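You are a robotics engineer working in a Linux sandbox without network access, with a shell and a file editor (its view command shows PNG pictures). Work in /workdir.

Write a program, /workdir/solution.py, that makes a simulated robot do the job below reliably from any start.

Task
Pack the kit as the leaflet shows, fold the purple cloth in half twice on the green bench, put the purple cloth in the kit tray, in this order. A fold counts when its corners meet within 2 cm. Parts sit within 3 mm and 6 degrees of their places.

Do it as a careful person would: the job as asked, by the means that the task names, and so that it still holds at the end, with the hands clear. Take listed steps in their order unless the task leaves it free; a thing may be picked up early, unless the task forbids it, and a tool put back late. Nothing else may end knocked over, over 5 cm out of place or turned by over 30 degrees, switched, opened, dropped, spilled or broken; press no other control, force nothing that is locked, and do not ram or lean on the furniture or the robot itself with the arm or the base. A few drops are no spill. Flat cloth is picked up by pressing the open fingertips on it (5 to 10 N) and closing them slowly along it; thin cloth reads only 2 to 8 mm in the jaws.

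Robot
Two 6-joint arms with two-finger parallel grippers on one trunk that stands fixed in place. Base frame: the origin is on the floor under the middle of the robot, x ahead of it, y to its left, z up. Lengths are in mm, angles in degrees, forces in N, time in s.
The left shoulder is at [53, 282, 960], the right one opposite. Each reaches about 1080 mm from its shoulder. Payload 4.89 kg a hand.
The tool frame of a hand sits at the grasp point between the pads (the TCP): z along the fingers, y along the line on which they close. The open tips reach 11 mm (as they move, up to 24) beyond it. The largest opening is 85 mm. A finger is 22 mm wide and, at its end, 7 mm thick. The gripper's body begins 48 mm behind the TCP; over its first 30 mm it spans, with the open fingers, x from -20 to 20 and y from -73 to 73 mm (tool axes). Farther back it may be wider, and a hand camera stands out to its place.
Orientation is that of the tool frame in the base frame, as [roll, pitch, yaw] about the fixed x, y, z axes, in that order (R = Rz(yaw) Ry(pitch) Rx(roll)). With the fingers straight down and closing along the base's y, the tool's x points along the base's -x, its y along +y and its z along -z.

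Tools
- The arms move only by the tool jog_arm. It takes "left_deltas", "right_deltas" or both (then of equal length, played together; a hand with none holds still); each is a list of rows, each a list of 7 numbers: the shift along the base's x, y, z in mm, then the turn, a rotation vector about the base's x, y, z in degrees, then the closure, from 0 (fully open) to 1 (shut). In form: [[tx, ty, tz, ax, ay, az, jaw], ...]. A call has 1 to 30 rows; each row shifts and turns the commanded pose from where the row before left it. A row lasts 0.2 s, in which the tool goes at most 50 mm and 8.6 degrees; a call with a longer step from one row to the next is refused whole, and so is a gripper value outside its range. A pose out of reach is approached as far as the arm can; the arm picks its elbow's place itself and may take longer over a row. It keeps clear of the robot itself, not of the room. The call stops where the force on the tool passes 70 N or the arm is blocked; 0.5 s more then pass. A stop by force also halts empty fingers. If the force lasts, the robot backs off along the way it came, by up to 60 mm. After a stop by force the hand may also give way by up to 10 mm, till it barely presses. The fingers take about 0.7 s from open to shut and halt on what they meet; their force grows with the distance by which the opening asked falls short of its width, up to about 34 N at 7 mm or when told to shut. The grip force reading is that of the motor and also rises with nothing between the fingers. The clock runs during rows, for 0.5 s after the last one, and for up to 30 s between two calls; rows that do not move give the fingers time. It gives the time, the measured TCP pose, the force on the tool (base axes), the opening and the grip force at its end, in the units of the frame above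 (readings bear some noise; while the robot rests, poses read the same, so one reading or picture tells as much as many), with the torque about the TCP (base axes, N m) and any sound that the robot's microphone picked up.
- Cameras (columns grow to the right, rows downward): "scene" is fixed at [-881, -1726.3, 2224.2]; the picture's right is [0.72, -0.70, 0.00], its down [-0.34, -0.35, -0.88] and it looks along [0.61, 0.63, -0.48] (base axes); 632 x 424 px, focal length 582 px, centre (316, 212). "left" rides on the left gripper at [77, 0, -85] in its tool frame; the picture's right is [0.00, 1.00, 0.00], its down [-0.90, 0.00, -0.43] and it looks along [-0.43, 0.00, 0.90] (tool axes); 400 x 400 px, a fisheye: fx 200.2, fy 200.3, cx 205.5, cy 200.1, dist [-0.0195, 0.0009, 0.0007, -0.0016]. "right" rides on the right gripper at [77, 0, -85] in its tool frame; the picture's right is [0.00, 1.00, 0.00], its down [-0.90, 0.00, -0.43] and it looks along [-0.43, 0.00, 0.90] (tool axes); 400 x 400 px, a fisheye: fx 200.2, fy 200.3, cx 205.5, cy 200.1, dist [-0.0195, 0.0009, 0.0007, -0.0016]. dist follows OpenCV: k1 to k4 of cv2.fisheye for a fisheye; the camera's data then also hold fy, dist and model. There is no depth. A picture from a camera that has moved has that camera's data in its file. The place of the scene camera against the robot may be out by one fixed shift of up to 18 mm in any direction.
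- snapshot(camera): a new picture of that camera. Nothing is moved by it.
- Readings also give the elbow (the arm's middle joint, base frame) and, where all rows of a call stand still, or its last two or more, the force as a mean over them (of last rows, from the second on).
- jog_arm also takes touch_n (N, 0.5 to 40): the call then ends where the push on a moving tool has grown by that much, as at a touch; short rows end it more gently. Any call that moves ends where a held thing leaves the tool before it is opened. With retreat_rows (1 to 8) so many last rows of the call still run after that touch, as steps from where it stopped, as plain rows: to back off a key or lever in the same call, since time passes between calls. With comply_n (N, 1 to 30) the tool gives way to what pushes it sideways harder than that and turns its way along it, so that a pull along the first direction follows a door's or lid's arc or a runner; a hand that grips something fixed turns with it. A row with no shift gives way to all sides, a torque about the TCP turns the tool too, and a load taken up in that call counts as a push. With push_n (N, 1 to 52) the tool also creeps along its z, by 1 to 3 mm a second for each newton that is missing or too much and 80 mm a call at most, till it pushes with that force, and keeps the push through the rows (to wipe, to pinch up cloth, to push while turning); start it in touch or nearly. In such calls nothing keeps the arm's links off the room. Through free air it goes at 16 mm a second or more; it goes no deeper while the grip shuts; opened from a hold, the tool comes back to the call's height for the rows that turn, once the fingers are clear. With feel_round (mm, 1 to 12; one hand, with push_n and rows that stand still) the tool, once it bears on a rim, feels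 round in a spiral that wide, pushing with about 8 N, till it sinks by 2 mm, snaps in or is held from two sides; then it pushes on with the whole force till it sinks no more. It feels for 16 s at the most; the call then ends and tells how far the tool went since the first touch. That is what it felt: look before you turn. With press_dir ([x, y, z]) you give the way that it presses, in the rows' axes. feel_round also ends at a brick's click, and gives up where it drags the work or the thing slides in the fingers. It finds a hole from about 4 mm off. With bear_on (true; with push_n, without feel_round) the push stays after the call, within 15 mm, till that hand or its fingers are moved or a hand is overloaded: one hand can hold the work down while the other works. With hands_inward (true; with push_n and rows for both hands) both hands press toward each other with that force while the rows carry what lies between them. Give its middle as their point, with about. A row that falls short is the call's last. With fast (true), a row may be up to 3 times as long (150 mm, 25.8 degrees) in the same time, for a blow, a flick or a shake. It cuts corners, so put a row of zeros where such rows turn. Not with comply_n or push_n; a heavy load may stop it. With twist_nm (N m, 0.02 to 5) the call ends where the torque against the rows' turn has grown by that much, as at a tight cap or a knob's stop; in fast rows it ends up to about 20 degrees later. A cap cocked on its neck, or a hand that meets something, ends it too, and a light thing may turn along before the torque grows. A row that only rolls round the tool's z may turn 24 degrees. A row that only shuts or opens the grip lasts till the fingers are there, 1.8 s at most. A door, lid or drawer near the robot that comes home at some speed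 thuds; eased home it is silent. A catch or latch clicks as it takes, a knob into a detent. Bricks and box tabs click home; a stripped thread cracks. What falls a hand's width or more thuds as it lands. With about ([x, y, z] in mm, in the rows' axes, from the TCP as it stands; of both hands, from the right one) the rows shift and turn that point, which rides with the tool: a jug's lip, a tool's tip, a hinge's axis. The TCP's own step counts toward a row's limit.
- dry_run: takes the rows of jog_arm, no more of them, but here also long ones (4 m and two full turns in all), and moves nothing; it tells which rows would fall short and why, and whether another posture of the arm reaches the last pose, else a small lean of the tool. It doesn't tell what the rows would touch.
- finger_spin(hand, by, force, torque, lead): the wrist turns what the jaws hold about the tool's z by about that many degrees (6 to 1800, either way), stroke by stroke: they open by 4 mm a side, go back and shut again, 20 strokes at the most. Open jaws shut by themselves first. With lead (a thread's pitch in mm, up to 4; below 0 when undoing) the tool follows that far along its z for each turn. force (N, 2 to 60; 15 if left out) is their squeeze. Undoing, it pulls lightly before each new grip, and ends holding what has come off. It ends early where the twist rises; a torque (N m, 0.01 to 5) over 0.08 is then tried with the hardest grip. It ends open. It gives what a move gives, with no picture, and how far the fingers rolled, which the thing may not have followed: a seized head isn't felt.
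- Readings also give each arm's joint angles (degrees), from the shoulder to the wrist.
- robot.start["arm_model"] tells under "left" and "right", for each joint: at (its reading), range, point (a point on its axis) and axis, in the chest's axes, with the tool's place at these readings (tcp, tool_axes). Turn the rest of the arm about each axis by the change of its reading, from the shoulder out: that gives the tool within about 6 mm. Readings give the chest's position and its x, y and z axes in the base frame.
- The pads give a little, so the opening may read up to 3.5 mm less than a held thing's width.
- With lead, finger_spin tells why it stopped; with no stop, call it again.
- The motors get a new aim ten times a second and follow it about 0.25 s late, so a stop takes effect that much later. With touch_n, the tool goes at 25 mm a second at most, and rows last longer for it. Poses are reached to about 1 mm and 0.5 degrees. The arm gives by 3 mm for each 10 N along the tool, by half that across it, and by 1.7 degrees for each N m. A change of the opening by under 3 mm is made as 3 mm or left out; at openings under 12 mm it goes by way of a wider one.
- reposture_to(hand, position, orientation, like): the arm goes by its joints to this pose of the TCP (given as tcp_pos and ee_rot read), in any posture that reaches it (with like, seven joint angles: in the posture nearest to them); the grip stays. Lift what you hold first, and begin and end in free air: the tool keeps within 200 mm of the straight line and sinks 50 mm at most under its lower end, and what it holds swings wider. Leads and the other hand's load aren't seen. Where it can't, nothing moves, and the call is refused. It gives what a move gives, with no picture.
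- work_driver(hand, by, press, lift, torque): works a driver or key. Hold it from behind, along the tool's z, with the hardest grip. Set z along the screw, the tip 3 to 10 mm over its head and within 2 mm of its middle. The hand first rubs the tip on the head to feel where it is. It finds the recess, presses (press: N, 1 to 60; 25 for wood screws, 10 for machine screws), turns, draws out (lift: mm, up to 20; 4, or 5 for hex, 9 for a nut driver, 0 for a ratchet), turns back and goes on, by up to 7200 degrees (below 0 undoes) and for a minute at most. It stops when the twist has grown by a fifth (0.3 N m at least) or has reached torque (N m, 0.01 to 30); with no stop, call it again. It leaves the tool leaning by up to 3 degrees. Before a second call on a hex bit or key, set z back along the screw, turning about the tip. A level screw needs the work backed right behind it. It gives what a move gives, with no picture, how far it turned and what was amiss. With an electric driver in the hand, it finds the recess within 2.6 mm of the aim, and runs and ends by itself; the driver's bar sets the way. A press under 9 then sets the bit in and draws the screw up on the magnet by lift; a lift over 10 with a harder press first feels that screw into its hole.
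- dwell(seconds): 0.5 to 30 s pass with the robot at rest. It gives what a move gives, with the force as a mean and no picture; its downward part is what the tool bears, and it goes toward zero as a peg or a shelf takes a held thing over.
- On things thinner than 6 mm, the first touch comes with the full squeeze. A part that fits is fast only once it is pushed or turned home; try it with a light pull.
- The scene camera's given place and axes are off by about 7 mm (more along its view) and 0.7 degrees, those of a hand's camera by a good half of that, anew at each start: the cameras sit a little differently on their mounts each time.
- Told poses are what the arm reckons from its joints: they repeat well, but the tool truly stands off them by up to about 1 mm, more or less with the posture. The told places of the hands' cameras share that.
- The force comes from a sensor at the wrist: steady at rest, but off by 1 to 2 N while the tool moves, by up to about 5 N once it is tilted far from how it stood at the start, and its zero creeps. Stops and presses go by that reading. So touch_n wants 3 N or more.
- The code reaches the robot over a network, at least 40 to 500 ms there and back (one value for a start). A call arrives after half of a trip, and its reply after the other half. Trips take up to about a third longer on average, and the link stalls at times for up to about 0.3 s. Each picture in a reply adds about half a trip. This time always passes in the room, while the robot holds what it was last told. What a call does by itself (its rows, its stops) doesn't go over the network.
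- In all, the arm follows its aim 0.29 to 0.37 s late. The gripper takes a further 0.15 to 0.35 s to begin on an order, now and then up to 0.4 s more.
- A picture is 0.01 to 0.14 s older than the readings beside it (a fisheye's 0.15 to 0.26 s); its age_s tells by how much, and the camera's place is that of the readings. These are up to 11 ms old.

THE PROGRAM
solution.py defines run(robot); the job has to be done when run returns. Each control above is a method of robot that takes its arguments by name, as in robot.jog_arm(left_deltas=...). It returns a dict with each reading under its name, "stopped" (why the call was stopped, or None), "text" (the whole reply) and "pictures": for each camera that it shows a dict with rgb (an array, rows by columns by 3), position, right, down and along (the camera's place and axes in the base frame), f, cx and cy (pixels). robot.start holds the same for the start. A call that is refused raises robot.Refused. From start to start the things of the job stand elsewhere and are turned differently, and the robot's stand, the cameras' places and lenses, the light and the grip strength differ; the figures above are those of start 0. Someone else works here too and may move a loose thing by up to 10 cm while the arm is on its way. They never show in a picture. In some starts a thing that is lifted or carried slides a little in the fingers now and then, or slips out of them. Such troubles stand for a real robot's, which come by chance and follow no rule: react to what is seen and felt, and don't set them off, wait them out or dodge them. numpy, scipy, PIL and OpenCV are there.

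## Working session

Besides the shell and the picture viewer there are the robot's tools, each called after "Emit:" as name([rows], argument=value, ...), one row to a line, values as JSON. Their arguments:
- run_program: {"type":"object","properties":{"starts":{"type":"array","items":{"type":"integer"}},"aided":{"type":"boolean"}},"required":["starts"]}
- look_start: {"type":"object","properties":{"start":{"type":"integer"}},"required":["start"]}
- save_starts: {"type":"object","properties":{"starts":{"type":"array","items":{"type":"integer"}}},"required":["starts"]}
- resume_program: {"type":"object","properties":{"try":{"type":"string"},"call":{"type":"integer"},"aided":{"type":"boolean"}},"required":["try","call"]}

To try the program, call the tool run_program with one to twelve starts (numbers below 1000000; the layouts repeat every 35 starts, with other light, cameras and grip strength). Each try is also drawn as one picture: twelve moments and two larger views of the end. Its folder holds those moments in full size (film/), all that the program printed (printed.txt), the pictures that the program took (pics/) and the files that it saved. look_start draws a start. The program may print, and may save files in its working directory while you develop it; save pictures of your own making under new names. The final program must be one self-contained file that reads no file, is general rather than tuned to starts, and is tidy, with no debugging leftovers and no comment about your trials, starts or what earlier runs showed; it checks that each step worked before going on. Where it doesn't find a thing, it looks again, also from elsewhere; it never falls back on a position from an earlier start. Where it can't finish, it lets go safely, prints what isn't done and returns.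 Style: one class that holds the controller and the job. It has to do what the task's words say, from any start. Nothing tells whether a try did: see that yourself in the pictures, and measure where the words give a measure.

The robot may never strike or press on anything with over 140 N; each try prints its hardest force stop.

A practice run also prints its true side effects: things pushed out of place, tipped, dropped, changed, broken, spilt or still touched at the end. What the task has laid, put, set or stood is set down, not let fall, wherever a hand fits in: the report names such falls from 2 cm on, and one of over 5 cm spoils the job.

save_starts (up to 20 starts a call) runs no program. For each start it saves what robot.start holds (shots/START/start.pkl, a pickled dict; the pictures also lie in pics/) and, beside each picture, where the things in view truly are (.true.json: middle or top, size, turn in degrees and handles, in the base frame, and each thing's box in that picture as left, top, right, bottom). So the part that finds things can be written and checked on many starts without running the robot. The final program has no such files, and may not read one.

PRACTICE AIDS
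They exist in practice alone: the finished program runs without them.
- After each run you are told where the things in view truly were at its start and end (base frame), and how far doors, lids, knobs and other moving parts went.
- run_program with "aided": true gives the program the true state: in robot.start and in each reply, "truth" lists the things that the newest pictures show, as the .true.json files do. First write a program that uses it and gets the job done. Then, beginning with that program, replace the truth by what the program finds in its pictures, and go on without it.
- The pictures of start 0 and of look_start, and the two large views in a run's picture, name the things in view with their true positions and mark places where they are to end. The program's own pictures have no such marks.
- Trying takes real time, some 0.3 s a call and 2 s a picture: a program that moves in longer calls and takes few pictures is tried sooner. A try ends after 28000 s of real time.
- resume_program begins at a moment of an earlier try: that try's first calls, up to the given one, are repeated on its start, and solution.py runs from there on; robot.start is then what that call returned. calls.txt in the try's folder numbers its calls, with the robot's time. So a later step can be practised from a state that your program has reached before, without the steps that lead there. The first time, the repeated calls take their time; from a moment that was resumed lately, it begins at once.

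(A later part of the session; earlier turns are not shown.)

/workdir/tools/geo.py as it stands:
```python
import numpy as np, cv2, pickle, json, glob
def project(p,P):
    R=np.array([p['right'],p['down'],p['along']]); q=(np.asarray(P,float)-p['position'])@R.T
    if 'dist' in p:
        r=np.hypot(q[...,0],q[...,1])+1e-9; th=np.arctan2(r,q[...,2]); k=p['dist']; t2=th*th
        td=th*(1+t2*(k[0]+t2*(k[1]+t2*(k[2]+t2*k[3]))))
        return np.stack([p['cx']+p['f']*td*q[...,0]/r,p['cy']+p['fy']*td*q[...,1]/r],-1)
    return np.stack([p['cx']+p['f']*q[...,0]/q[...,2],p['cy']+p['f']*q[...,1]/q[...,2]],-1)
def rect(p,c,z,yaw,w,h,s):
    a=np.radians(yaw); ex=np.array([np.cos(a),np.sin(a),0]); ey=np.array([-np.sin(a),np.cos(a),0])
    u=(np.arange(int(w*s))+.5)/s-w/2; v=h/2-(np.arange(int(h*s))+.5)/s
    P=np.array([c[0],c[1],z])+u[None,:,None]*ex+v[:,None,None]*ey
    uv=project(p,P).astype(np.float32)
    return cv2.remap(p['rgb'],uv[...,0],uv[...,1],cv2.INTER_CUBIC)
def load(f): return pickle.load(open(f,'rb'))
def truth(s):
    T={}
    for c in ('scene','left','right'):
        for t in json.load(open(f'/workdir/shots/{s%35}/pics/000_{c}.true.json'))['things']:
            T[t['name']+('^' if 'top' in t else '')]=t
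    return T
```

```bash
cd /workdir; for f in m w q r s u v x y z c30 c31; do echo "#### $f"; cat dev/$f.py; done; cat tools/q.py
```

```text
#### m
import numpy as np, pickle, time
from scipy.spatial.transform import Rotation as Rot
DOWN=np.diag([-1.,1.,-1.]); CAM=np.array([77.,0,-85.]); H=('left','right')
def rz(a): return Rot.from_euler('z',a,degrees=True).as_matrix()
def ry(a): return Rot.from_euler('y',a,degrees=True).as_matrix()
def about(v,a): return Rot.from_rotvec(np.asarray(v,float)*a,degrees=True).as_matrix()
def att(psi,tilt,roll): return rz(psi)@ry(-tilt)@rz(roll)@DOWN
def unit(v): return v/np.linalg.norm(v)
def P3(p,z): return np.array([p[0],p[1],z],float)
def ang(d): return np.degrees(np.arctan2(d[1],d[0]))
def ik(h,p,R):
    sg=1 if h=='left' else -1
    z=R[:,2]; W=np.array(p,float)-241.8*z-np.array([60,420*sg,960])
    az=np.arctan2(W[1],W[0])+sg*np.arcsin(133.7/np.hypot(W[0],W[1]))
    e=np.array([np.cos(az),np.sin(az),0]); n=np.array([-e[1],e[0],0])
    a=np.cross(z,n); a/=np.linalg.norm(a)
    W1=W-100*a
    return np.hypot(W1@e,W1[2]),-np.degrees(np.arctan2(R[:,1]@a,-R[:,0]@a))*sg,np.degrees(az)
def tcp(tip,R):
    low=-R[:,0]*np.clip(R[2,0]/.2,-1,1)*11
    return np.array(tip,float)-R[:,2]*24-low
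class B:
    def __init__(s,robot):
        s.r=robot; s.last=robot.start; s.n=0
        s.jaw={h:(0. if robot.start[h+'_finger_gap']>80 else 1. if robot.start[h+'_grip_force']>10 else 1-robot.start[h+'_finger_gap']/85) for h in H}
    def pose(s,h):
        return np.array(s.last[h+'_tcp_pos']),Rot.from_euler('xyz',s.last[h+'_ee_rot'],degrees=True).as_matrix()
    def move(s,segs,step=40,turn=8,**kw):
        hs=[h for h in H if any(h in g for g in segs)]; st={h:[*s.pose(h),s.jaw[h]] for h in hs}; rows={h:[] for h in hs}
        for seg in segs:
            n=seg.get('n',1); goal={}
            for h in hs:
                p0,R0,j0=st[h]; p,R,g=seg.get(h,(None,None,None))
                p=p0 if p is None else np.array(p,float); R=R0 if R is None else R; j=j0 if g is None else 1-g/85
                w=Rot.from_matrix(R@R0.T).as_rotvec(degrees=True)
                n=int(max(n,np.ceil(np.linalg.norm(p-p0)/step),np.ceil(np.linalg.norm(w)/turn))); goal[h]=(p,R,j,w)
            for h in hs:
                p0,R0,j0=st[h]; p,R,j,w=goal[h]
                rows[h]+=[[*map(float,(p-p0)/n),*map(float,w/n),float(j0+(j-j0)*(k+1)/n)] for k in range(n)]; st[h]=[p,R,j]
        for i in range(0,len(rows[hs[0]]),30):
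            s.last=s.r.jog_arm(**{h+'_deltas':rows[h][i:i+30] for h in hs},**kw)
            o=[k for k in s.last if 'reach' in k]
            if o: print('REACH',o)
            if s.last['stopped']: print('STOP',s.last['stopped'][:90])
            if s.last['stopped'] or o: break
        for h in hs: s.jaw[h]=st[h][2]
    def tips(s,seq,**kw): s.move([{h:(tcp(*w[h]),w[h][1],None) for h in w} for w in seq],**kw)
    def snap(s,c,tag=''):
        r=s.r.snapshot(camera=c); s.n+=1
        d=dict(r['pictures'][c]); d['tag']=tag; d['cam']=c; d['truth']=r.get('truth')
        d['read']={k:v for k,v in s.last.items() if k not in('pictures','truth','text','arm_model')}
        pickle.dump(d,open(f'v{s.n:03d}_{c}_{tag}.pkl','wb')); s.pic=d
        return r
    def truth(s,name,r=None,key='centre'):
        for t in (r or s.r.start)['truth']:
            if t['name']==name and key in t: return t
    def cloth(s,c,tag):
        t=s.truth('purple cloth',s.snap(c,tag))
        if t is None: print('no cloth'); return
        C=np.array(t['own_corners']); print('  ',tag,C.astype(int).tolist(),'top',t['top_z'],'open',t['lies_open']); return C
    def rd(b,hs,tag):
        if tag in ('pressed','closed','eased','lift') and (tag!='pressed' or min(b.last[h+'_contact_force'][2] for h in hs)>5): return
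        print(f"   {tag} t{b.last['time']:.0f}",*[f"|z {b.last[h+'_tcp_pos'][2]:.1f} g {b.last[h+'_finger_gap']} gf {b.last[h+'_grip_force']:.0f} Fz {b.last[h+'_contact_force'][2]}" for h in hs])
    def press(b,pts,A,g,f,z=745):
        b.move([{h:(tcp(P3(pts[h],z+45),A[h]),A[h],g) for h in pts},{h:(tcp(P3(pts[h],z),A[h]),A[h],None) for h in pts}])
        b.move([{**{h:(None,None,None) for h in pts},'n':10}],push_n=f,press_dir=[0,0,-1]); b.rd(pts,'pressed')
    def pinch(b,pts,A,g,f,n=6,z=745):
        b.press(pts,A,g,f,z)
        b.move([{**{h:(None,None,0) for h in pts},'n':n}],push_n=f,press_dir=[0,0,-1]); b.rd(pts,'closed')
        b.move([{**{h:(b.pose(h)[0]+[0,0,4],None,None) for h in pts},'n':3},{'n':2}]); b.rd(pts,'eased')
#### w
def lean(pts,psi,pitch=0):
    for t in range(10,50,2):
        R=ry(-pitch)@att(psi,t,-180)
        if all(ik('right',tcp(p,R),R)[0]<803 for p in pts): break
    return t
def world(b):
    C=np.array(b.truth('purple cloth')['own_corners'])[:,:2]; tr=b.truth('kit tray'); E=b.truth('green bench',key='top')['top'][0]-283
    K=np.array(tr['centre'][:2])+np.array([[145,112],[145,-112],[-145,112],[-145,-112]])@rz(tr['yaw'])[:2,:2].T
    return C,E,K[:,1].max()
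def drag(b,oh):
    h='left'; C,E,wall=world(b)
    c=C.mean(0); yaw=ang(C[0]+C[3]-C[1]-C[2])-90; c2=np.array([E+132-oh,wall+145])
    p=c+rz(yaw)[:2,:2]@[-60,0]; q=c2+[-60,0]
    b.press({h:p},{h:att(yaw,0,0)},80,7,z=737)
    b.move([{h:(P3(q,b.pose(h)[0][2]),att(0,0,0),None)}],step=12,turn=3,push_n=7,press_dir=[0,0,-1])
    b.move([{h:(P3(q,800),None,None)},{h:(P3(c2+[20,0],900),None,85)}])
    return b.cloth(h,'drag')
def layout(b):
    k=tuple(int(v) for v in b.truth('kit tray')['centre'][:2]); return LAY[k]
LAY={(782, 114): 0, (843, 102): 1, (779, 111): 2, (780, 107): 3, (783, 128): 4, (769, 120): 5, (830, 59): 6, (823, 48): 7, (781, 61): 8, (763, 101): 9, (791, 38): 10, (838, 61): 11, (835, 112): 12, (783, 112): 13, (772, 44): 14, (786, 93): 15, (771, 57): 16, (786, 123): 17, (831, 72): 18, (794, 153): 19, (825, 70): 20, (772, 56): 21, (789, 42): 22, (814, 53): 23, (782, 113): 24, (821, 39): 25, (792, 72): 26, (783, 138): 27, (817, 42): 28, (770, 111): 29, (789, 61): 30, (815, 64): 31, (780, 91): 32, (829, 66): 33, (780, 122): 34}
#### q
def corners(b,c,tag):
    t=b.truth('purple cloth',b.snap(c,tag)); b.t=t
    return None if t is None else np.array(t['own_corners'])
def I(v): return np.round(v).astype(int).tolist()
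def drag(b,oh):
    h='left'; C,E,wall=world(b)
    c=C.mean(0); yaw=ang(C[0]+C[3]-C[1]-C[2])-90; c2=np.array([E+132-oh,wall+145])
    p=c+rz(yaw)[:2,:2]@[-60,0]; q=c2+[-60,0]
    b.press({h:p},{h:att(yaw,0,0)},80,7,z=737)
    b.move([{h:(P3(q,b.pose(h)[0][2]),att(0,0,0),None)}],step=12,turn=3,push_n=7,press_dir=[0,0,-1])
    b.move([{h:(P3(q,800),None,None)},{h:(P3(c2+[20,0],900),None,85)}])
    return corners(b,h,'drag')
def grab1(b,g=32,s=14,dx=(4,4)):
    _,E,wall=world(b); C=drag(b,-4)[:,:2]; d=unit(C[0]+C[3]-C[1]-C[2]); psi=ang(d); n=np.array([d[1],-d[0]])
    pts={'left':(C[0]+C[3])/2-d*(s+2)+n*dx[0],'right':(C[1]+C[2])/2+d*(s-2)+n*dx[1]}
    t=lean([P3(pts['right']+n*30,740)],psi)
    A={'left':att(psi-180,8,0),'right':att(psi,t,-180)}
    b.move([{'right':([620,-150,1000],att(0,0,-60),None),'left':([700,480,920],att(-45,0,0),None)},{'right':([620,50,960],att(60,t,-160),None)},{h:(tcp(P3(pts[h],800),A[h]),A[h],None) for h in H}])
    b.pinch(pts,A,g,8,n=6 if g<50 else 12,z=745 if g<50 else 739)
    def w(x,z,l,y=0): return {h:(P3(pts[h]+n*(30+x)+d*y,z),about(P3(d,0),-l)@A[h]) for h in H}
    b.tips([w(-30,760,0)],step=15); D=corners(b,'left','bite')[:,:2]
    e=[(D[i]-pts[h])@n for i,h in enumerate(('left','right','right','left'))]
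    print('lean',t,'bite',I([-e[0]-e[3],-e[1]-e[2]]),I(e),[b.last[h+'_finger_gap'] for h in H])
    return w,n,d
def pr1(b,tag):
    C=corners(b,'left',tag); print('  ',tag,I(C[0]-C[3]),I(C[1]-C[2]),*([I(C[:,2])] if 'hang' in tag else []))
    return C
def spread(C):
    D=np.linalg.norm(C[:,None]-C,axis=-1); return int(round(D.max()))
def pr2(b,tag):
    C=corners(b,'left',tag); M=C-C.mean(0); print('  ',tag,spread(C),'x',I(M[:,0]),'y',I(M[:,1]),'z',I(C[:,2]-741),b.t['lies_open'])
    return C
def fold1(b,**kw):
    w,n,d=grab1(b,**kw); _,E,wall=world(b)
    b.tips([w(-20,800,8),w(10,885,20)],step=15)
    b.tips([w(10,858,20),w(-50,836,30),w(-115,772,45),w(-135,750,45)],step=12)
    b.move([{**{h:(None,None,16) for h in H},'n':2}])
    b.move([{h:(b.pose(h)[0]+P3(-n*25,6),None,None) for h in H},{h:(b.pose(h)[0]+P3(-n*40,60),None,None) for h in H}],step=15)
    b.move([{'left':(P3([E+110,wall+145],890),att(0,0,0),85),'right':([600,-50,950],att(60,20,-180),None)}])
    return pr1(b,'f1')
def grab2(b,C,g=44,f=9,bias=0,inn=50,rows=6):
    h='left'; C=C[:,:2]; d=unit(C[0]+C[3]-C[1]-C[2]); n=np.array([d[1],-d[0]]); A=att(ang(n),0,0)
    p=C.mean(0)-n*inn+d*bias
    b.pinch({h:p},{h:A},g,f,n=rows,z=746 if g<62 else 741); b.tips([{h:(P3(p,760),A)}],step=15); D=corners(b,h,'bite2')[:,:2]; e=(D-p)@d
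    print('   g,f,bias,inn',g,f,bias,inn,'bite2 N,F',I([e[0]+e[1],e[3]+e[2]]),I(e),b.last[h+'_finger_gap'])
    def w(x,z,l): return {h:(P3(p+n*25+d*x,z),about(P3(n,0),-l)@A)}
    return w,p,n,d,A
def fold2(b,C,g=85,f=9,bias=0,inn=40):
    h='left'; w,p,n,d,A=grab2(b,C,g,f,bias,inn,rows=12)
    u=(g-44)/2
    b.tips([w(0,830,0),w(80,885-u,-10)],step=15)
    b.tips([w(80,852-u,-10),w(20,826-u,-25),w(-35+u,770,-45),w(-52+u,753,-45)],step=10)
    b.move([{h:(None,None,20),'n':2}]); q=b.pose(h)[0]
    b.move([{h:(q+P3(-d*(25+u),8+u*.5),None,None)},{h:(q+P3(-d*(35+u),60),None,None)}],step=15)
    b.move([{h:(P3(p+n*30,880),A,85)}]); return pr2(b,'f2')
def carry(b,C,g,dy,dx,f=9):
    h='left'; K=np.array(b.t['corners'])[:,:2]; k=C[:,:2].mean(0); A=att(0,0,0)
    ys=np.sort(K[:,1]); xs=np.sort(K[:,0]); y0=ys[:2].mean(); xc=xs.mean(); p=np.array([k[0]-dx,y0+dy]); L=k[1]-p[1]
    b.pinch({h:p},{h:A},g,f,n=10,z=748); print('   carry',g,dy,dx,'size',I([xs[2:].mean()-xs[:2].mean(),k[1]-y0]),'gap',b.last[h+'_finger_gap']); pr2(b,'got')
    t=b.truth('kit tray',b.snap('scene','s'),key='top'); yaw=(t['yaw']+180)%180-90; c=np.array(t['top'][:2]); u=L-g/2
    b.tips([{h:(P3(p+[0,30],800),A)},{h:(P3(p+[0,60],800+u+15),A)}],step=12); pr2(b,'hang3')
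    A=att(yaw,0,0); d=A[:2,1]; n=np.array([d[1],-d[0]]); q=c+n*(p[0]-xc)
    b.tips([{h:(P3(q+d*x,z),A)} for x,z in ((60,815+u),(70,765+u),(70,748+u),(25,728+u),(62-u,757))],step=10); pr2(b,'laid3')
    b.move([{h:(None,None,24),'n':3}]); q=b.pose(h)[0]
    b.move([{h:(q+P3(-d*18,12),None,None)},{h:(q+P3(-d*22,50),None,None)}],step=10)
    b.move([{h:(P3(c+n*30,880),None,85)}]); pr2(b,'f3'); print('   in tray',I((np.array(b.t['centre'][:2])-c)),b.t['top_z'])
def lay2(b,w,n,hang,x0,run,rel=16):
    u=116-hang
    b.tips([w(-20,min(800,741+hang*.6),8),w(x0,741+hang+25,20)],step=15)
    x=x0-run; r=hang-28-12
    b.tips([w(x0,741+hang+10,20),w(x,741+hang-28,32),w(x-r+12,772,45),w(x-r-8,752,45)],step=10)
    b.move([{**{h:(None,None,rel) for h in H},'n':2}])
    b.move([{h:(b.pose(h)[0]+P3(-n*(25+u*.7),6+u*.5),None,None) for h in H},{h:(b.pose(h)[0]+P3(-n*(40+u*.7),60),None,None) for h in H}],step=15)
def park(b,xy):
    b.move([{'left':(P3(xy,890),att(0,0,0),85),'right':([600,-50,950],att(60,20,-180),None)}])
def spin(b,C,sg):
    h='left'; _,E,wall=world(b); C=C[:,:2]; d=unit(C[0]+C[3]-C[1]-C[2]); n=np.array([d[1],-d[0]]); p=C.mean(0)-n*58
    a0=0 if sg<0 else -90
    b.press({h:p},{h:att(a0+ang(n),0,0)},80,7,z=739); z=b.pose(h)[0][2]
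    b.move([{h:([E+135,wall+160,z],att(a0+sg*24,0,0),None)},{h:([E+135,wall+140,z],att(a0+sg*70,0,0),None)},{h:([E+135,wall+82,z],att(a0+sg*90,0,0),None)}],step=12,turn=4,push_n=7,press_dir=[0,0,-1])
    b.move([{h:([E+135,wall+82,800],None,None)},{h:([E+150,wall+82,890],att(0,0,0),85)}])
    return pr1(b,'spun')
def fold2h(b,C,sg,g,bias,s=18,ll=20):
    _,E,wall=world(b); C=C[:,:2]; n=unit(C[0]+C[3]-C[1]-C[2])*-sg; d=np.array([-n[1],n[0]]); psi=ang(d); m=C.mean(0)+n*bias*-sg
    pts={'left':m+d*98,'right':m+d*s} if sg<0 else {'left':m-d*s,'right':m-d*98}
    t=max(20,lean([P3(pts['right']+n*45,740)],psi))
    A={'left':att(psi-180,ll,0),'right':att(psi,t,-180)}
    b.move([{'left':(P3(pts['left']+d*80,900),att(-60,10,0),None)},{h:(tcp(P3(pts[h],820),A[h]),A[h],None) for h in H}])
    b.pinch(pts,A,g,9,n=12,z=741)
    def w(x,z,l,y=0): return {h:(P3(pts[h]+n*(30+x)+d*y,z),about(P3(d,0),-l)@A[h]) for h in H}
    b.tips([w(-30,760,0)],step=15); D=corners(b,'left','bite2')[:,:2]; e=(D-m)@n*-sg-bias
    print('   sg,g,bias,s,lean',sg,g,bias,s,t,'bite2',I([e[0]+e[1],e[3]+e[2]]),I(e),[b.last[h+'_finger_gap'] for h in H])
    lay2(b,w,n,133-g/2,15,85,20); park(b,[E+120,m[1]-sg*60]); return pr2(b,'f2')
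def carry2(b,C,sg,g,way,a=14,s=22,f=9):
    h='left'; k=C[:,:2].mean(0); K=np.array(b.t['corners'])[:,:2]; mid=K.mean(0)
    ix,iy=np.array([-1.,0]),np.array([0,-sg*1.]); v,o=(iy,ix) if way=='y' else (ix,iy); a0=0 if way=='y' else -90
    p=k+v*(a+g/2+3)+o*s; A=att(a0,0,0)
    b.pinch({h:p},{h:A},g,f,n=12,z=745); print('   carry',g,way,a,s,'size',I(np.ptp(K,axis=0)),'gap',b.last[h+'_finger_gap']); pr2(b,'got')
    t=b.truth('kit tray',b.snap('scene','s'),key='top'); yaw=(t['yaw']+180)%180-90; c=np.array(t['top'][:2]); R=rz(yaw)[:2,:2]
    b.tips([{h:(P3(p,800),A)},{h:(P3(p,880),A)}],step=12); pr2(b,'hang3')
    A=att(a0+yaw,0,0); q=c+R@(p-mid); v=R@v; o=R@o; z=(1 if way=='y' else .3)
    b.tips([{h:(P3(q+v*x*z+o*y,zz),A)} for x,y,zz in ((40,12,880),(40,12,820),(15,5,780),(0,0,754))],step=10); pr2(b,'laid3')
    b.move([{h:(None,None,None),'n':5}],push_n=5,press_dir=[0,0,-1])
    b.move([{h:(None,None,g),'n':14}],push_n=5,press_dir=[0,0,-1]); q=b.pose(h)[0]
    b.move([{h:(q+[0,0,40],None,None)},{h:(P3(c+[30,0],880),att(0,0,0),85)}],step=20); pr2(b,'f3'); print('   in tray',I((np.array(b.t['centre'][:2])-c)),b.t['top_z'])
def fold1b(b,g,dx):
    w,n,d=grab1(b,g=g,dx=dx); _,E,wall=world(b)
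    lay2(b,w,n,132-g/2,10,65,16); park(b,[E+110,wall+145]); return pr1(b,'f1')
#### r
L='left'
def edge(b): return world(b)[1:]
def slide(b,p,a0,q,a1,g=80,look=None):
    b.move([{L:(P3(p,850),att(a0,0,0),g)}]); b.press({L:p},{L:att(a0,0,0)},g,7,z=741); z=b.pose(L)[0][2]
    q=np.atleast_2d(q); n=len(q)
    b.move([{L:(P3(q[i],z),att(a0+(a1-a0)*(i+1)/n,0,0),None)} for i in range(n)],step=12,turn=4,push_n=7,press_dir=[0,0,-1])
    b.move([{L:(P3(q[-1],800),None,None)},{L:(P3(q[-1]+[30,0],880),att(0,0,0),85)}])
def watch(b,y):
    E,wall=edge(b); b.move([{'right':([560,-120,950],att(0,20,0),85)},{'right':([E-50,y-190,850],att(55,50,0),None)}])
def ext(g): return 24-13*(g/85)**2
def take(b,y,T=75,g=50):
    E,_=edge(b); R=att(0,T,90); z=R[:,2]; dn=np.array([z[2],0,-z[0]])
    def low(x,h,g): return {L:(np.array([E+x,y,h])-z*ext(g)-dn*g/2,R,g)}
    b.move([{L:([E-20,y,860],att(0,20,60),g)},{L:([E-90,y,790],R,None)},low(-50,708,g),low(-5,708,g)],step=30)
    b.move([low(-3,736,g)],step=10); b.snap('right','under'); b.snap(L,'under')
    b.move([{**low(-2,740,g/2),'n':4},{**low(-2,741,0),'n':4},{'n':3}])
    print('   took',b.last['left_finger_gap'],b.last['left_contact_force']); b.snap('right','took')
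def tip(p,R): return {L:(np.array(p,float)-R[:,2]*24,R,None)}
def flip(b,C,s,hgt,oh=24):
    E,wall=edge(b); p=C[:,:2].mean(0); d=unit((C[0]+C[3]-C[1]-C[2])[:2]); n=np.array([d[1],-d[0]]); m=p-n*62
    yc=wall+150; slide(b,m,ang(n),[[E+135,yc],[E+130-oh,yc]],-90); C=pr1(b,'spun'); watch(b,yc)
< truncated lines 224-294 >
...t_finger_gap'],end=''); prp(b,'bite2')
    def w(y,z,l): return {L:(P3(p+d*y,z),about(P3(n,0),l)@A)}
    t=tilt if al else -tilt*.5; y0=0 if al else g/2
    b.tips([w(-30,820,tilt*.3),w(-110+y0,741+Lf+20,t),w(y0,741+Lf+20,t)],step=15); prp(b,'hang',1); b.snap('right','hang')
    H=Lf-130
    b.tips([w(y0-15,741+Lf-3,t),w(y0-70,741+Lf-35,t),w(y0-175,741+H+8,t)],step=10); C=prp(b,'half'); b.snap('right','half')
    q=(C[1]+C[2])[:2]/2+off; e=(n if al else d)*g/2*keep; cr=p+d*(y0-175)
    b.tips([{L:(P3(cr*.4+(q+e)*.6,741+H*.6+12),about(P3(n,0),tilt*.5)@A)},{L:(P3(q+e,764),A)}],step=10); prp(b,'over'); b.snap('right','over')
    b.tips([{L:(P3(q+e,750),A)}],step=10)
    b.move([{L:(None,None,None),'n':5}],push_n=5,press_dir=[0,0,-1])
    b.move([{L:(b.pose(L)[0]-P3(e,0),None,g),'n':14}],push_n=5,press_dir=[0,0,-1]); r=b.pose(L)[0]
    b.move([{L:(r+[0,0,40],None,None)},{L:(P3(q+[30,-40],880),att(0,0,0),85)}],step=20); print(); b.snap('right','f2'); return prc(b,'f2',n,d)
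#### v
SG={'left':-1,'right':1}
def side_y(b):
    E,wall=edge(b); return min(wall+150,-420+np.sqrt(1040**2-(E+120)**2)+48)
def over(b,C,oh):
    E,wall=edge(b); p=C[:,:2].mean(0); d=unit((C[0]+C[3]-C[1]-C[2])[:2]); n=np.array([d[1],-d[0]]); m=p-n*62; yc=side_y(b)
    slide(b,m,ang(n)-90,[[E+135,wall+160],[E+135,wall+150],[E+135,yc]],0,g=80); C=prp(b,'spun')
    near,far=(C[0]+C[3])[:2]/2,(C[1]+C[2])[:2]/2; n=unit(far-near); d=np.array([-n[1],n[0]]); m=near+n*(oh+25)-d*66
    slide(b,m,ang(n),[E+25,yc],0,g=80); C=prp(b,'over',1); print(' at',I(C[0]-[E,yc,740]),I(C[3]-[E,yc,740])); return C
def hatt(h,br,lean,roll): return att(SG[h]*br,lean,(0 if h=='left' else -180)-SG[h]*roll)
def side(b,yl,yr,zt,bite,br=52,lean=80,g=48,r0=14,unwind=(-60,60)):
    E,wall=edge(b); ys={'left':yl-bite,'right':yr+bite}; x=E+6
    A={h:hatt(h,br,lean,r0) for h in H}
    def w(back,dy,gap): return {h:(np.array([x,ys[h]-SG[h]*dy,zt])-A[h][:,2]*(24+back),A[h],gap) for h in H}
    b.move([{'right':([560,-50,950],att(60,20,r),None)} for r in unwind]+[{'left':([E-40,ys['left']+120,850],hatt('left',br,35,0),g),'right':([E-60,ys['right']-160,860],hatt('right',br,40,r0),g)},w(70,12,g)],step=30)
    b.move([w(25,10,g),w(-3,0,g)],step=10,touch_n=8); F=[I(b.last[h+'_contact_force']) for h in H]; b.r.dwell(seconds=.5); b.snap('right','under')
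    b.move([{**w(0,0,0),'n':6},{'n':3}]); print('  took',[b.last[h+'_finger_gap'] for h in H],F,end=''); C=prp(b,'took',1)
    p,R=b.pose(L); print(' in tool',*[I((c-p)@R) for c in C if c[2]<735])
    return ys,C
def flip2(b,C,ys,zt,rl,rr,zr,sq,wd,br=52,lean=80,r0=14,bl=75):
    E,wall=edge(b); far0=far=(C[1]+C[2])/2; xc=far[0]-130; mid=(ys['left']+ys['right'])/2
    def w(x,z,roll,u,sq=0):
        return {h:tip([x,ys[h]+SG[h]*sq,z if h=='left' else max(z,741+zr*(u>.5))],hatt(h,br+((bl if h=='left' else 58)-br)*u,lean+(48-lean)*min(1,1.3*u),min(roll,rl if h=='left' else rr)))[L] for h in H}
    F=[]
    for seg in ([w(E-22,zt+6,r0+20,0,sq*.3),w(E-30,735,90,.1,sq)],[w(E-22,775,135,.2,sq),w(E+15,815,165,.35,sq)],[w(xc,838,185,.5,sq)]):
        b.move(seg,step=12); F.append(I(b.last['left_contact_force'][1]))
    b.snap('right','arc'); C=prp(b,'arc',1); far=(C[1]+C[2])/2; print(' Fy',F,'far moved',I(far-far0))
    e=far[1]-22-ys['left']
    for h in H: ys[h]+=e
    b.move([w(xc+65,805,215,.8,sq*.8),w(far[0]-20,772,270,1,sq*.4),w(far[0]-12,754,270,1,2)],step=10); b.snap('right','laid'); X,Y=np.eye(2); prc(b,'laid',X,Y); print('   F',[I(b.last[h+'_contact_force']) for h in H],'far moved',I(np.mean(b.t['own_corners'][1:3],0)-far),'j6',b.last['left_joint angles'][-1])
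    b.move([{**{h:(None,None,14) for h in H},'n':3}])
    b.move([{h:(b.pose(h)[0]+[wd[0],-SG[h]*wd[1],wd[2]],None,None) for h in H},{h:(b.pose(h)[0]+[wd[0],-SG[h]*(wd[1]+20),60],None,None) for h in H}],step=8)
    b.move([{'left':([E+100,mid+60,880],hatt('left',30,20,100),None),'right':([600,-50,950],att(60,20,-90),None)},{'left':([E+150,mid,880],att(0,0,0),85)}]); return prc(b,'f2',X,Y)
def fold2s(b,C,oh,bite,zr,sq,wd):
    C=over(b,C,oh); k=(C[0]+C[3])/2; zt=min(k[2]+11,688); ys,C=side(b,k[1],k[1]-132,zt,bite); return flip2(b,C,ys,zt,255,260,zr,sq,wd)
def creep(b,C,ohs):
    E,wall=edge(b); k=C[:,:2].mean(0); x=k[0]-130; y=k[1]-66
    for oh in ohs:
        m=np.array([max(x+70,E+30),y]); dx=E-oh-x; m[0]=max(m[0],E+20-dx); slide(b,m,0,m+[dx,0],0); x+=dx; C=prc(b,'oh%d'%oh,*np.eye(2)); print('    corner x',I(C[:,0].mean()-E),'want',I(x+130-E))
    return C
#### x
X,Y=np.eye(2)
def side(b,yl,yr,zt,bite,br=52,lean=80,g=48,r0=14,unwind=(-60,60)):
    E,wall=edge(b); ys={'left':yl-bite,'right':yr+bite}; x=E+6
    A={h:hatt(h,br,lean,r0) for h in H}
    def w(back,dy,gap): return {h:(np.array([x,ys[h]-SG[h]*dy,zt])-A[h][:,2]*(24+back),A[h],gap) for h in H}
    b.move([{'right':([560,-50,950],att(60,20,r),None)} for r in unwind]+[{'left':([E-40,ys['left']+120,850],hatt('left',br,35,0),g),'right':([E-60,ys['right']-160,860],hatt('right',br,40,45),g)},w(70,14,g),w(25,12,g)],step=30)
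    b.move([w(-3,0,g)],step=10,touch_n=8); F=[I(b.last[h+'_contact_force']) for h in H]; b.r.dwell(seconds=.5); b.snap('right','under')
    b.move([{**w(0,0,0),'n':6},{'n':3}]); C=corners(b,L,'took')
    p,R=b.pose(L); print('   in tool',*[I((c-p)@R) for c in C if c[2]<735 and abs(c[1]-p[1])<80])
    return ys,C
def flip(b,C,ys,zt,fi,zr,sq,wd,short,ydes,rl=255,rr=260,br=52,lean=80,r0=14,bl=75):
    E,wall=edge(b); far0=far=C[fi].mean(0); xc=far[0]-130
    def w(x,z,roll,u,sq=0):
        return {h:tip([x,ys[h]+SG[h]*sq,z if h=='left' else max(z,741+zr*(u>.5))],hatt(h,br+((bl if h=='left' else 58)-br)*u,lean+(48-lean)*min(1,1.3*u),min(roll,rl if h=='left' else rr)))[L] for h in H}
    b.move([w(E-22,zt+6,r0+20,0,sq*.3),w(E-30,735,90,.1,sq),w(E-22,775,135,.2,sq),w(E+15,815,165,.35,sq),w(xc,838,185,.5,sq)],step=12)
    C=corners(b,L,'arc'); far=C[fi].mean(0); pass
    e=ydes(C)
    for h in H: ys[h]+=e[h][1]
    def v(x,*a): return {h:w(e[h][0]+x,*a)[h] for h in H}
    b.move([w(xc+65,805,215,.8,sq*.8),v(-8,772,270,1,sq*.4),v(0,754,270,1,2)],step=10); b.snap('right','laid')
    b.move([{**{h:(None,None,14) for h in H},'n':3}]); mid=(ys['left']+ys['right'])/2
    b.move([{h:(b.pose(h)[0]+[wd[0],-SG[h]*wd[1],wd[2]],None,None) for h in H},{h:(b.pose(h)[0]+[wd[0],-SG[h]*(wd[1]+20),60],None,None) for h in H}],step=8)
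    b.move([{'left':([E+100,mid+60,880],hatt('left',30,20,100),None),'right':([600,-50,950],att(60,20,-90),None)},{'left':([E+150,mid,880],att(0,0,0),85)}])
def fold2s(b,C,oh=61,bite=26,zr=20,sq=12,wd=(10,24,6),short=14):
    C=over(b,C,oh); k=(C[0]+C[3])/2; zt=min(k[2]+11,688); ys,C=side(b,k[1],k[1]-132,zt,bite)
    flip(b,C,ys,zt,[1,2],zr,sq,wd,short,lambda C:dict.fromkeys(H,(C[1:3,0].mean()-short,C[1:3,1].mean()-22-ys['left']))); return prc(b,'f2',X,Y)
def fold1s(b,oh=61,bite=26,zr=20,sq=12,wd=(10,24,6),short=17,dy=0):
    C,E,wall=world(b); c=C.mean(0); yaw=ang(C[0]+C[3]-C[1]-C[2])-90
    yr=max(wall+41,min(wall+95,-420+np.sqrt(1045**2-(E+132)**2))); yc=yr-bite+130
    slide(b,c+rz(yaw)[:2,:2]@[-50,0],yaw,[E+90,yc],0); C=corners(b,L,'drag')[:,:2]
    d=unit(C[0]-C[1]); n=np.array([d[1],-d[0]]); slide(b,(C[0]+C[1])/2+n*(oh+25),ang(n),[E+25,yc],0); C=corners(b,L,'over'); print(' room',round(yr-wall),'at',I(C[0]-[E,yc,740]),I(C[1]-[E,yc,740]))
    zt=min(C[:2,2].mean()+11,688); ys,C=side(b,C[0,1],C[1,1],zt,bite,unwind=(60,))
    flip(b,C,ys,zt,[2,3],max(zr,min(45,95-(yr-wall))),sq,wd,short,lambda C:{'left':(C[3,0]-short,C[3,1]-20-ys['left']+dy),'right':(C[2,0]-short,C[2,1]+20-ys['right']+dy)}); return pr1(b,'f1')
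def scoop(b,C,way,g,s,out=3,f=8,rel='press'):
    K=np.array(b.t['corners'])[:,:2]; mid=np.array(b.t['centre'][:2]); k=C[:,:2].mean(0); sx,sy=np.sign(k-mid)
    o={'x':X*sx,'y':Y*sy,'d':unit(X*sx+Y*sy)}[way]; t=np.array([-o[1],o[0]]); t*=np.sign(t@(mid-k)+1e-6)
    p=k+o*(((C[:,:2]-k)@o).max()+out-g/2)+t*s; a=(ang(o)-90+135)%180-135; A=att(a,0,0)
    b.pinch({L:p},{L:A},g,f,n=max(6,g//7),z=747); print('   scoop',way,g,s,out,rel,'gap',b.last['left_finger_gap']); prc(b,'got',X,Y)
    v=unit(mid-p); Lh=np.linalg.norm(2*mid-k-p)-g*.4
    b.tips([{L:(P3(p+v*15,790),A)},{L:(P3(p+v*Lh*.8,765+Lh),A)}],step=12); prc(b,'hang',X,Y); b.snap('right','hang')
    b.tips([{L:(P3(p+v*Lh*.8,745+Lh-15),A)},{L:(P3(p+v*Lh*.45,745+Lh*.62),A)},{L:(P3(p+v*5,775),A)},{L:(P3(p-v*10,755),A)}],step=10); b.snap('right','down'); prc(b,'down',X,Y)
    if rel=='press':
        b.move([{L:(None,None,None),'n':5}],push_n=5,press_dir=[0,0,-1]); b.move([{L:(None,None,g),'n':10}],push_n=5,press_dir=[0,0,-1])
    else: b.move([{L:(None,None,25),'n':4}])
    q=b.pose(L)[0]; b.move([{L:(q+[0,0,45],None,None)},{L:(P3(mid+[30,0],880),att(0,0,0),85)}],step=20); return prc(b,'f3',X,Y)
def spy(b):
    m=b.t['centre']; b.move([{'right':([m[0]-130,m[1]-190,830],att(55,55,0),None)}])
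#### y
R_='right'
def side(b,yl,yr,zt,bite,br=52,lean=80,gs=(48,48),r0=14,unwind=(-60,60)):
    E,wall=edge(b); ys={'left':yl-bite,'right':yr+bite}; G=dict(zip(H,gs))
    A={h:hatt(h,br,lean,r0) for h in H}
    def w(back,dy,shut=0): return {h:(np.array([E+6-(G[h]-48)*.5/.79,ys[h]-SG[h]*dy,zt])-A[h][:,2]*(24+back),A[h],0 if shut else G[h]) for h in H}
    b.move([{'right':([560,-50,950],att(60,20,r),None)} for r in unwind]+[{'left':([E-40,ys['left']+120,850],hatt('left',br,35,0),G[L]),'right':([E-60,ys['right']-160,860],hatt('right',br,40,45),G[R_])},w(70,14),w(25,12)],step=30)
    b.move([w(-3,0)],step=10,touch_n=8); b.r.dwell(seconds=.5); b.snap('right','under')
    b.move([{**w(0,0,1),'n':6},{'n':3}]); C=corners(b,L,'took')
    p,R=b.pose(L); print('   in tool',*[I((c-p)@R) for c in C if c[2]<735 and abs(c[1]-p[1])<80])
    return ys,C
def fold2s(b,C,oh=61,bite=26,zr=20,sq=12,wd=(10,24,6),short=12,gs=(48,48)):
    C=over(b,C,oh); k=(C[0]+C[3])/2; zt=min(k[2]+11,688); ys,C=side(b,k[1],k[1]-132,zt,bite,gs=gs)
    flip(b,C,ys,zt,[1,2],zr,sq,wd,short,lambda C:dict.fromkeys(H,(C[1:3,0].mean()-short,C[1:3,1].mean()-20-ys['left']))); return prc(b,'f2',X,Y)
def carry(b,C,oh=66,bite=18,up=13,lam=30,rho=55,zr=18,br=52,drag=12,wd=(10,24,10),g=54,tx=0):
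    E,wall=edge(b); k=C[:,:2].mean(0); c=np.array(b.t['centre'][:2]); a=ang(k-c); yc=wall+112; c=k-unit(k-c)*(oh+24)
    b.move([{L:(P3(c,850),att(a-180,0,0),76)}]); b.press({L:c},{L:att(a-180,0,0)},76,7,z=743); z=b.pose(L)[0][2]
    b.move([{L:([E+130,wall+150,z],att((a-180)/2,0,0),None)},{L:([E+125,yc,z],att(0,0,0),None)}],step=12,turn=4,push_n=7,press_dir=[0,0,-1])
    b.move([{L:([E+24,yc,z],None,None)}],step=10,push_n=7,press_dir=[0,0,-1],bear_on=True)
    A=hatt(R_,br,80,14); b.move([{R_:([560,-50,950],att(60,20,60),None)},{R_:([E-60,yc-160,860],hatt(R_,br,40,45),g)},{R_:(np.array([E-15,yc-20,700])-A[:,2]*120,A,g)}],step=30)
    b.r.dwell(seconds=.5); C=corners(b,R_,'tip'); print('   tip',*[I(c-[E,yc,740]) for c in C],I(b.last['left_contact_force'])); k=C.mean(0); y=k[1]+bite; zt=min(k[2]+up,688)
    if k[2]<500: return
    def w(back,dy,gap): return {R_:(np.array([E+6-(g-48)*.63,y-dy,zt])-A[:,2]*(24+back),A,gap)}
    b.move([w(70,20,g),w(25,16,g)],step=30)
    b.move([w(-3,0,g)],step=10,touch_n=8); b.r.dwell(seconds=.5); b.snap('right','under3')
    b.move([{**w(0,0,0),'n':6},{'n':3}]); C=corners(b,R_,'took3'); p,R=b.pose(R_); print('   in tool',b.last['right_finger_gap'],*[I((c-p)@R) for c in C])
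    t=b.truth('kit tray',b.snap('scene','s'),key='top'); yaw=(t['yaw']+180)%180-90; c=np.array(t['top'][:2]); R=rz(yaw)[:2,:2]
    b.move([{L:([E+24,yc,800],None,None)},{L:([E+100,yc+230,900],att(-90,35,0),85)}],step=25)
    def rt(p,A): return {R_:tip(p,A)[L]}
    def u(x,z,roll,lean,bb=br): return rt([x,y,z],hatt(R_,bb,lean,roll))
    b.move([u(E-22,zt+6,34,80),u(E-30,735,90,76),u(E-22,785,135,70),u(E+25,850,165,62),u(E+80,915,180,60),u(E+90,975,180,60)],step=14); prc(b,'hang3',X,Y)
    D=R@unit(np.array([1,-1])); T=np.array([-D[1],D[0]]); mid=c+R@[tx,20]; q=mid+D*(92-up)+T*bite*.8; bb=45+yaw
    def v(s,z,roll,lean): return rt(P3(q+D*s,745+z),hatt(R_,bb,lean,roll))
    b.move([{**v(-140-drag,230,180,60),L:(P3(c+[30,260],900),att(-90,40,0),None)}],step=25); b.move([v(-145-drag,172,180,60),v(-125,150,180+rho*.3,56),v(-70,100,180+rho*.7,(60+lam)/2),v(-15,zr+22,180+rho,lam),v(0,zr,180+rho,lam)],step=10,touch_n=10)
    prc(b,'laid3',X,Y); b.move([{R_:(None,None,16),'n':3}]); p=b.pose(R_)[0]
    b.move([{R_:(p+P3(D*wd[0]-T*wd[1],wd[2]),None,None)},{R_:(p+P3(D*wd[0]-T*(wd[1]+20),70),None,None)}],step=8)
    b.move([{R_:([560,-200,950],None,None)},{L:(P3(c+[30,0],890),att(0,0,0),85)}]); C=prc(b,'f3',X,Y); K=np.array(b.t['corners'])[:,:2]
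    print('   in tray',I((np.array(b.t['centre'][:2])-c)@R),I((C[:,:2].mean(0)-c)@R),'x',I([((K-c)@R)[:,0].min(),((K-c)@R)[:,0].max()]),b.t['top_z'])
#### z
import os,json
def variant():
    for f in sorted(os.listdir('/workdir/tmp/q')):
        try: os.rename('/workdir/tmp/q/'+f,'/workdir/tmp/qd/'+f)
        except OSError as e: print(e); continue
        return json.load(open('/workdir/tmp/qd/'+f))
def prd(b,tag,D):
    C=corners(b,'left',tag); M=C-C.mean(0); T=np.array([-D[1],D[0]]); z=I(C[:,2]-741)
    print('  ',tag,spread(C),'D',I(M[:,:2]@D),'T',I(M[:,:2]@T),*(['z',z] if max(z)>5 or min(z)<-2 else []),b.t['lies_open']); return C
def straddle(b,C,s,g=85,f=8,lean=0,rel='press',n=12):
    mid=np.array(b.t['centre'][:2]); k=C[:,:2].mean(0); D=unit(k-mid); p=k-D*s; A=att(ang(D),0,0); print('   straddle',s,g,f,lean,rel); prd(b,'was',D)
    b.pinch({L:p},{L:A},g,f,n=n,z=746); print('   gap',b.last['left_finger_gap'],end=''); prd(b,'got',D); b.snap('right','got')
    Lh=184-s; A2=att(ang(D),-lean,0)
    b.tips([{L:(P3(p-D*15,790),A)},{L:(P3(p-D*Lh*.8,765+Lh),A2)}],step=12); C=prd(b,'hang',D); b.snap('right','hang')
    b.tips([{L:(P3(p-D*Lh*.8,745+Lh-15),A2)},{L:(P3(p-D*Lh*.45,745+Lh*.62),A2)},{L:(P3(p-D*5,775),A)},{L:(P3(p+D*10,752),A)}],step=10); b.snap('right','down')
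    if rel=='press':
        b.move([{L:(None,None,None),'n':5}],push_n=4,press_dir=[0,0,-1]); b.move([{L:(None,None,g),'n':10}],push_n=4,press_dir=[0,0,-1])
    else: b.move([{L:(None,None,50),'n':6}])
    q=b.pose(L)[0]; b.move([{L:(q+[0,0,45],None,None)},{L:(P3(mid+[30,0],880),att(0,0,0),85)}],step=20); return prd(b,'f3',D)
#### c30
def run(robot):
    b=B(robot); k=layout(b); W=dict(gs=(48,66),oh=65)
    V2,S={21:({},{}),22:(W,dict(lam=20,rho=45,zr=12)),10:(W,dict(lam=45,rho=45,zr=28)),14:(W,dict(oh=70,bite=22,up=16)),6:({},dict(wd=(22,10,10))),
      25:(dict(gs=(56,66),oh=65),dict(rho=75,zr=22)),1:(dict(zr=45,**W),dict(wd=(18,18,25))),19:(dict(zr=45,**W),dict(wd=(4,20,25)))}[k]
    C=fold1(b,dx=(6,-1.5)); C=fold2s(b,C,**V2)
    if spread(C)<45: carry(b,C,**S)
#### c31
def run(robot):
    b=B(robot); V=variant(); C=corners(b,L,'f2'); spy(b)
    for v in V:
        C=straddle(b,C,*v)
        if spread(C)>32: break
import sys,json,time
for i,a in enumerate(sys.argv[1:]): json.dump(eval(a),open(f'/workdir/tmp/q/{int(time.time())}_{i:02d}.json','w'))
```

```bash
cd /workdir; for f in s u; do echo "#### $f"; cat dev/$f.py | cut -c1-330 | head -9; done; cat tools/va.py tools/vw6.py; ls runs/041_start21 runs/041_start21/*.pkl; cat runs/041_start21/printed.txt
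```

```text
#### s
def prc(b,tag,n,d):
    C=corners(b,'left',tag); M=C-C.mean(0); z=I(C[:,2]-741)
    print('  ',tag,spread(C),'a',I(M[:,:2]@n),'l',I(M[:,:2]@d),*(['z',z] if max(z)>5 or min(z)<-2 else []),b.t['lies_open']); return C
def lay_y(b,p,n,d,A,sg,u,style):
    def w(x,z,l): return {L:(P3(p+n*25-sg*d*x,z),about(P3(n,0),sg*l)@A)}
    b.tips([w(0,830,0),w(80,885-u,-10)],step=15)
    if style=='old': b.tips([w(80,852-u,-10),w(20,826-u,-25),w(-35+u,770,-45),w(-52+u,753,-45)],step=10)
    else: b.tips([w(130,875-u,-15),w(40,826-u,-30),w(-35+u,770,-45),w(-52+u,753,-45)],step=10)
    return prc(b,style+'%+d'%sg,n,d)
#### u
def prp(b,tag,z=False):
    C=corners(b,'left',tag); print(' ',tag,I((C[0]-C[3])[:3 if z else 2]),I((C[1]-C[2])[:3 if z else 2]),end=''); return C
def slay(b,C,way,g,inn,s,tilt,keep):
    C=C[:,:2]; d=unit(C[0]+C[3]-C[1]-C[2]); n=np.array([d[1],-d[0]]); al=way=='along'; A=att(ang(n)+(-90 if al else 0),0,0)
    off=-n*inn-d*(s if al else s+g/2); p=(C[0]+C[3])/2+off; Lf=259-s-(0 if al else g)
    watch(b,p[1]-100)
    b.pinch({L:p},{L:A},g,9,n=12,z=741); b.tips([{L:(P3(p,760),A)}],step=15); print(' ',way,g,inn,s,tilt,keep,'gap',b.last['left_finger_gap'],end=''); prp(b,'bite2')
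    def w(y,z,l): return {L:(P3(p+d*y,z),about(P3(n,0),l)@A)}
    t=tilt if al else -tilt*.5; y0=0 if al else g/2
import sys,glob; sys.path[:0]=['/workdir/tools']
from geo import *; from mont import mont
# va.py dir cols scale [tags] : all pictures of a try
ims=[];labs=[]
for f in sorted(glob.glob(f'/workdir/runs/{sys.argv[1]}/v*.pkl')):
    if sys.argv[4:] and not any(t in f for t in sys.argv[4:]): continue
    p=load(f); im=p['rgb']
    if p['cam']=='scene':
        c=project(p,[680,330,780]).astype(int); im=cv2.resize(im[c[1]-45:c[1]+45,c[0]-45:c[0]+45],(400,400),interpolation=cv2.INTER_CUBIC)
    ims.append(im); labs.append(f.split('/')[-1][1:-4])
mont(ims,'/workdir/tmp/a.png',int(sys.argv[2]),float(sys.argv[3]),labels=labs)
import sys,glob; sys.path[:0]=['/workdir/tools']
from geo import *; from mont import mont
# vw6.py RUN starts size cam_tag[:index]... : zoom on the cloth, corners marked
ims=[];labs=[]
for s in sys.argv[2].split(','):
    for tag in sys.argv[4:]:
        tag,_,i=tag.partition(':'); fs=sorted(glob.glob(f'/workdir/runs/{sys.argv[1]}_start{s}/v*_{tag}.pkl')); labs.append(f'{s} {tag}')
        if not fs: ims.append(np.zeros((260,260,3),np.uint8)); continue
        p=load(fs[int(i or -1)]); t=[t for t in p['truth'] if t['name']=='purple cloth']; h=int(sys.argv[3])//2
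        if not t: ims.append(cv2.resize(p['rgb'],(260,260))); continue
        C=np.array(t[0]['own_corners']); uv=project(p,C); low=C[:,2]<730; c=(uv[low] if low.any() else uv).mean(0)
        M=np.array([[130/h,0,130-c[0]*130/h],[0,130/h,130-c[1]*130/h]]); im=cv2.warpAffine(p['rgb'],M,(260,260),flags=cv2.INTER_CUBIC)
        for q,col in zip(uv,((255,0,0),(0,255,0),(0,255,255),(255,255,0))): cv2.circle(im,tuple(int(v) for v in M@[*q,1]),2,col,-1)
        ims.append(np.ascontiguousarray(im[::-1,::-1]) if p['cam']=='right' else im)
n=len(sys.argv[4:]); mont(ims,'/workdir/tmp/a.png',n if n>3 else 2*n if n>1 else 5,1,labels=labs)
runs/041_start21/v001_left_f2.pkl
runs/041_start21/v002_left_was.pkl
runs/041_start21/v003_left_got.pkl
runs/041_start21/v004_right_got.pkl
runs/041_start21/v005_left_hang.pkl
runs/041_start21/v006_right_hang.pkl
runs/041_start21/v007_right_down.pkl
runs/041_start21/v008_left_f3.pkl
runs/041_start21/v009_left_was.pkl
runs/041_start21/v010_left_got.pkl
runs/041_start21/v011_right_got.pkl
runs/041_start21/v012_left_hang.pkl
runs/041_start21/v013_right_hang.pkl
runs/041_start21/v014_right_down.pkl
runs/041_start21/v015_left_f3.pkl

runs/041_start21:
calls.txt
film
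film.png
pics
printed.txt
solution.py
v001_left_f2.pkl
v002_left_was.pkl
v003_left_got.pkl
v004_right_got.pkl
v005_left_hang.pkl
v006_right_hang.pkl
v007_right_down.pkl
v008_left_f3.pkl
v009_left_was.pkl
v010_left_got.pkl
v011_right_got.pkl
v012_left_hang.pkl
v013_right_hang.pkl
v014_right_down.pkl
v015_left_f3.pkl
   straddle 24 85 8 0 press
   was 12 D [7, -4, -3, 0] T [3, -1, -4, 2] 0.28
   gap 3.9   got 30 D [15, -10, -6, 1] T [-4, 2, 0, 1] z [16, 0, 5, 8] 0.22
   hang 30 D [14, -10, -5, 1] T [-3, 2, 0, 1] z [200, 184, 189, 193] 0.15
   f3 27 D [14, -10, -7, 3] T [9, -4, -2, -3] 0.26
   straddle 24 85 8 0 free
   was 27 D [13, -10, -7, 4] T [9, -5, -2, -2] 0.26
   gap 4.3   got 28 D [16, -10, -8, 2] T [0, 1, 0, -1] z [6, -1, 2, -1] 0.22
   hang 28 D [17, -11, -7, 1] T [0, 1, 0, -1] z [191, 184, 187, 182] 0.16
   f3 28 D [15, -10, -8, 3] T [6, -5, 0, -2] 0.25
```

```bash
cd /workdir; python tools/va.py runs/041_start21 4 0.9; ls -la tmp/a.png
```

```text
-rw-r--r-- 1 agent agent 1743883 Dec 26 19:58 tmp/a.pngTraceback (most recent call last):
  File "/workdir/tools/va.py", line 11, in <module>
    mont(ims,'/workdir/tmp/a.png',int(sys.argv[2]),float(sys.argv[3]),labels=labs)
    ~~~~^^^^^^^^^^^^^^^^^^^^^^^^^^^^^^^^^^^^^^^^^^^^^^^^^^^^^^^^^^^^^^^^^^^^^^^^^^
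  File "/workdir/tools/mont.py", line 7, in mont
    w=max(i.width for i in ims);h=max(i.height for i in ims)
ValueError: max() iterable argument is empty
```

```bash
cd /workdir; python tools/va.py 041_start21 4 0.9; ls -la tmp/a.png
```

```text
-rw-r--r-- 1 agent agent 2705528 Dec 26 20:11 tmp/a.png
```

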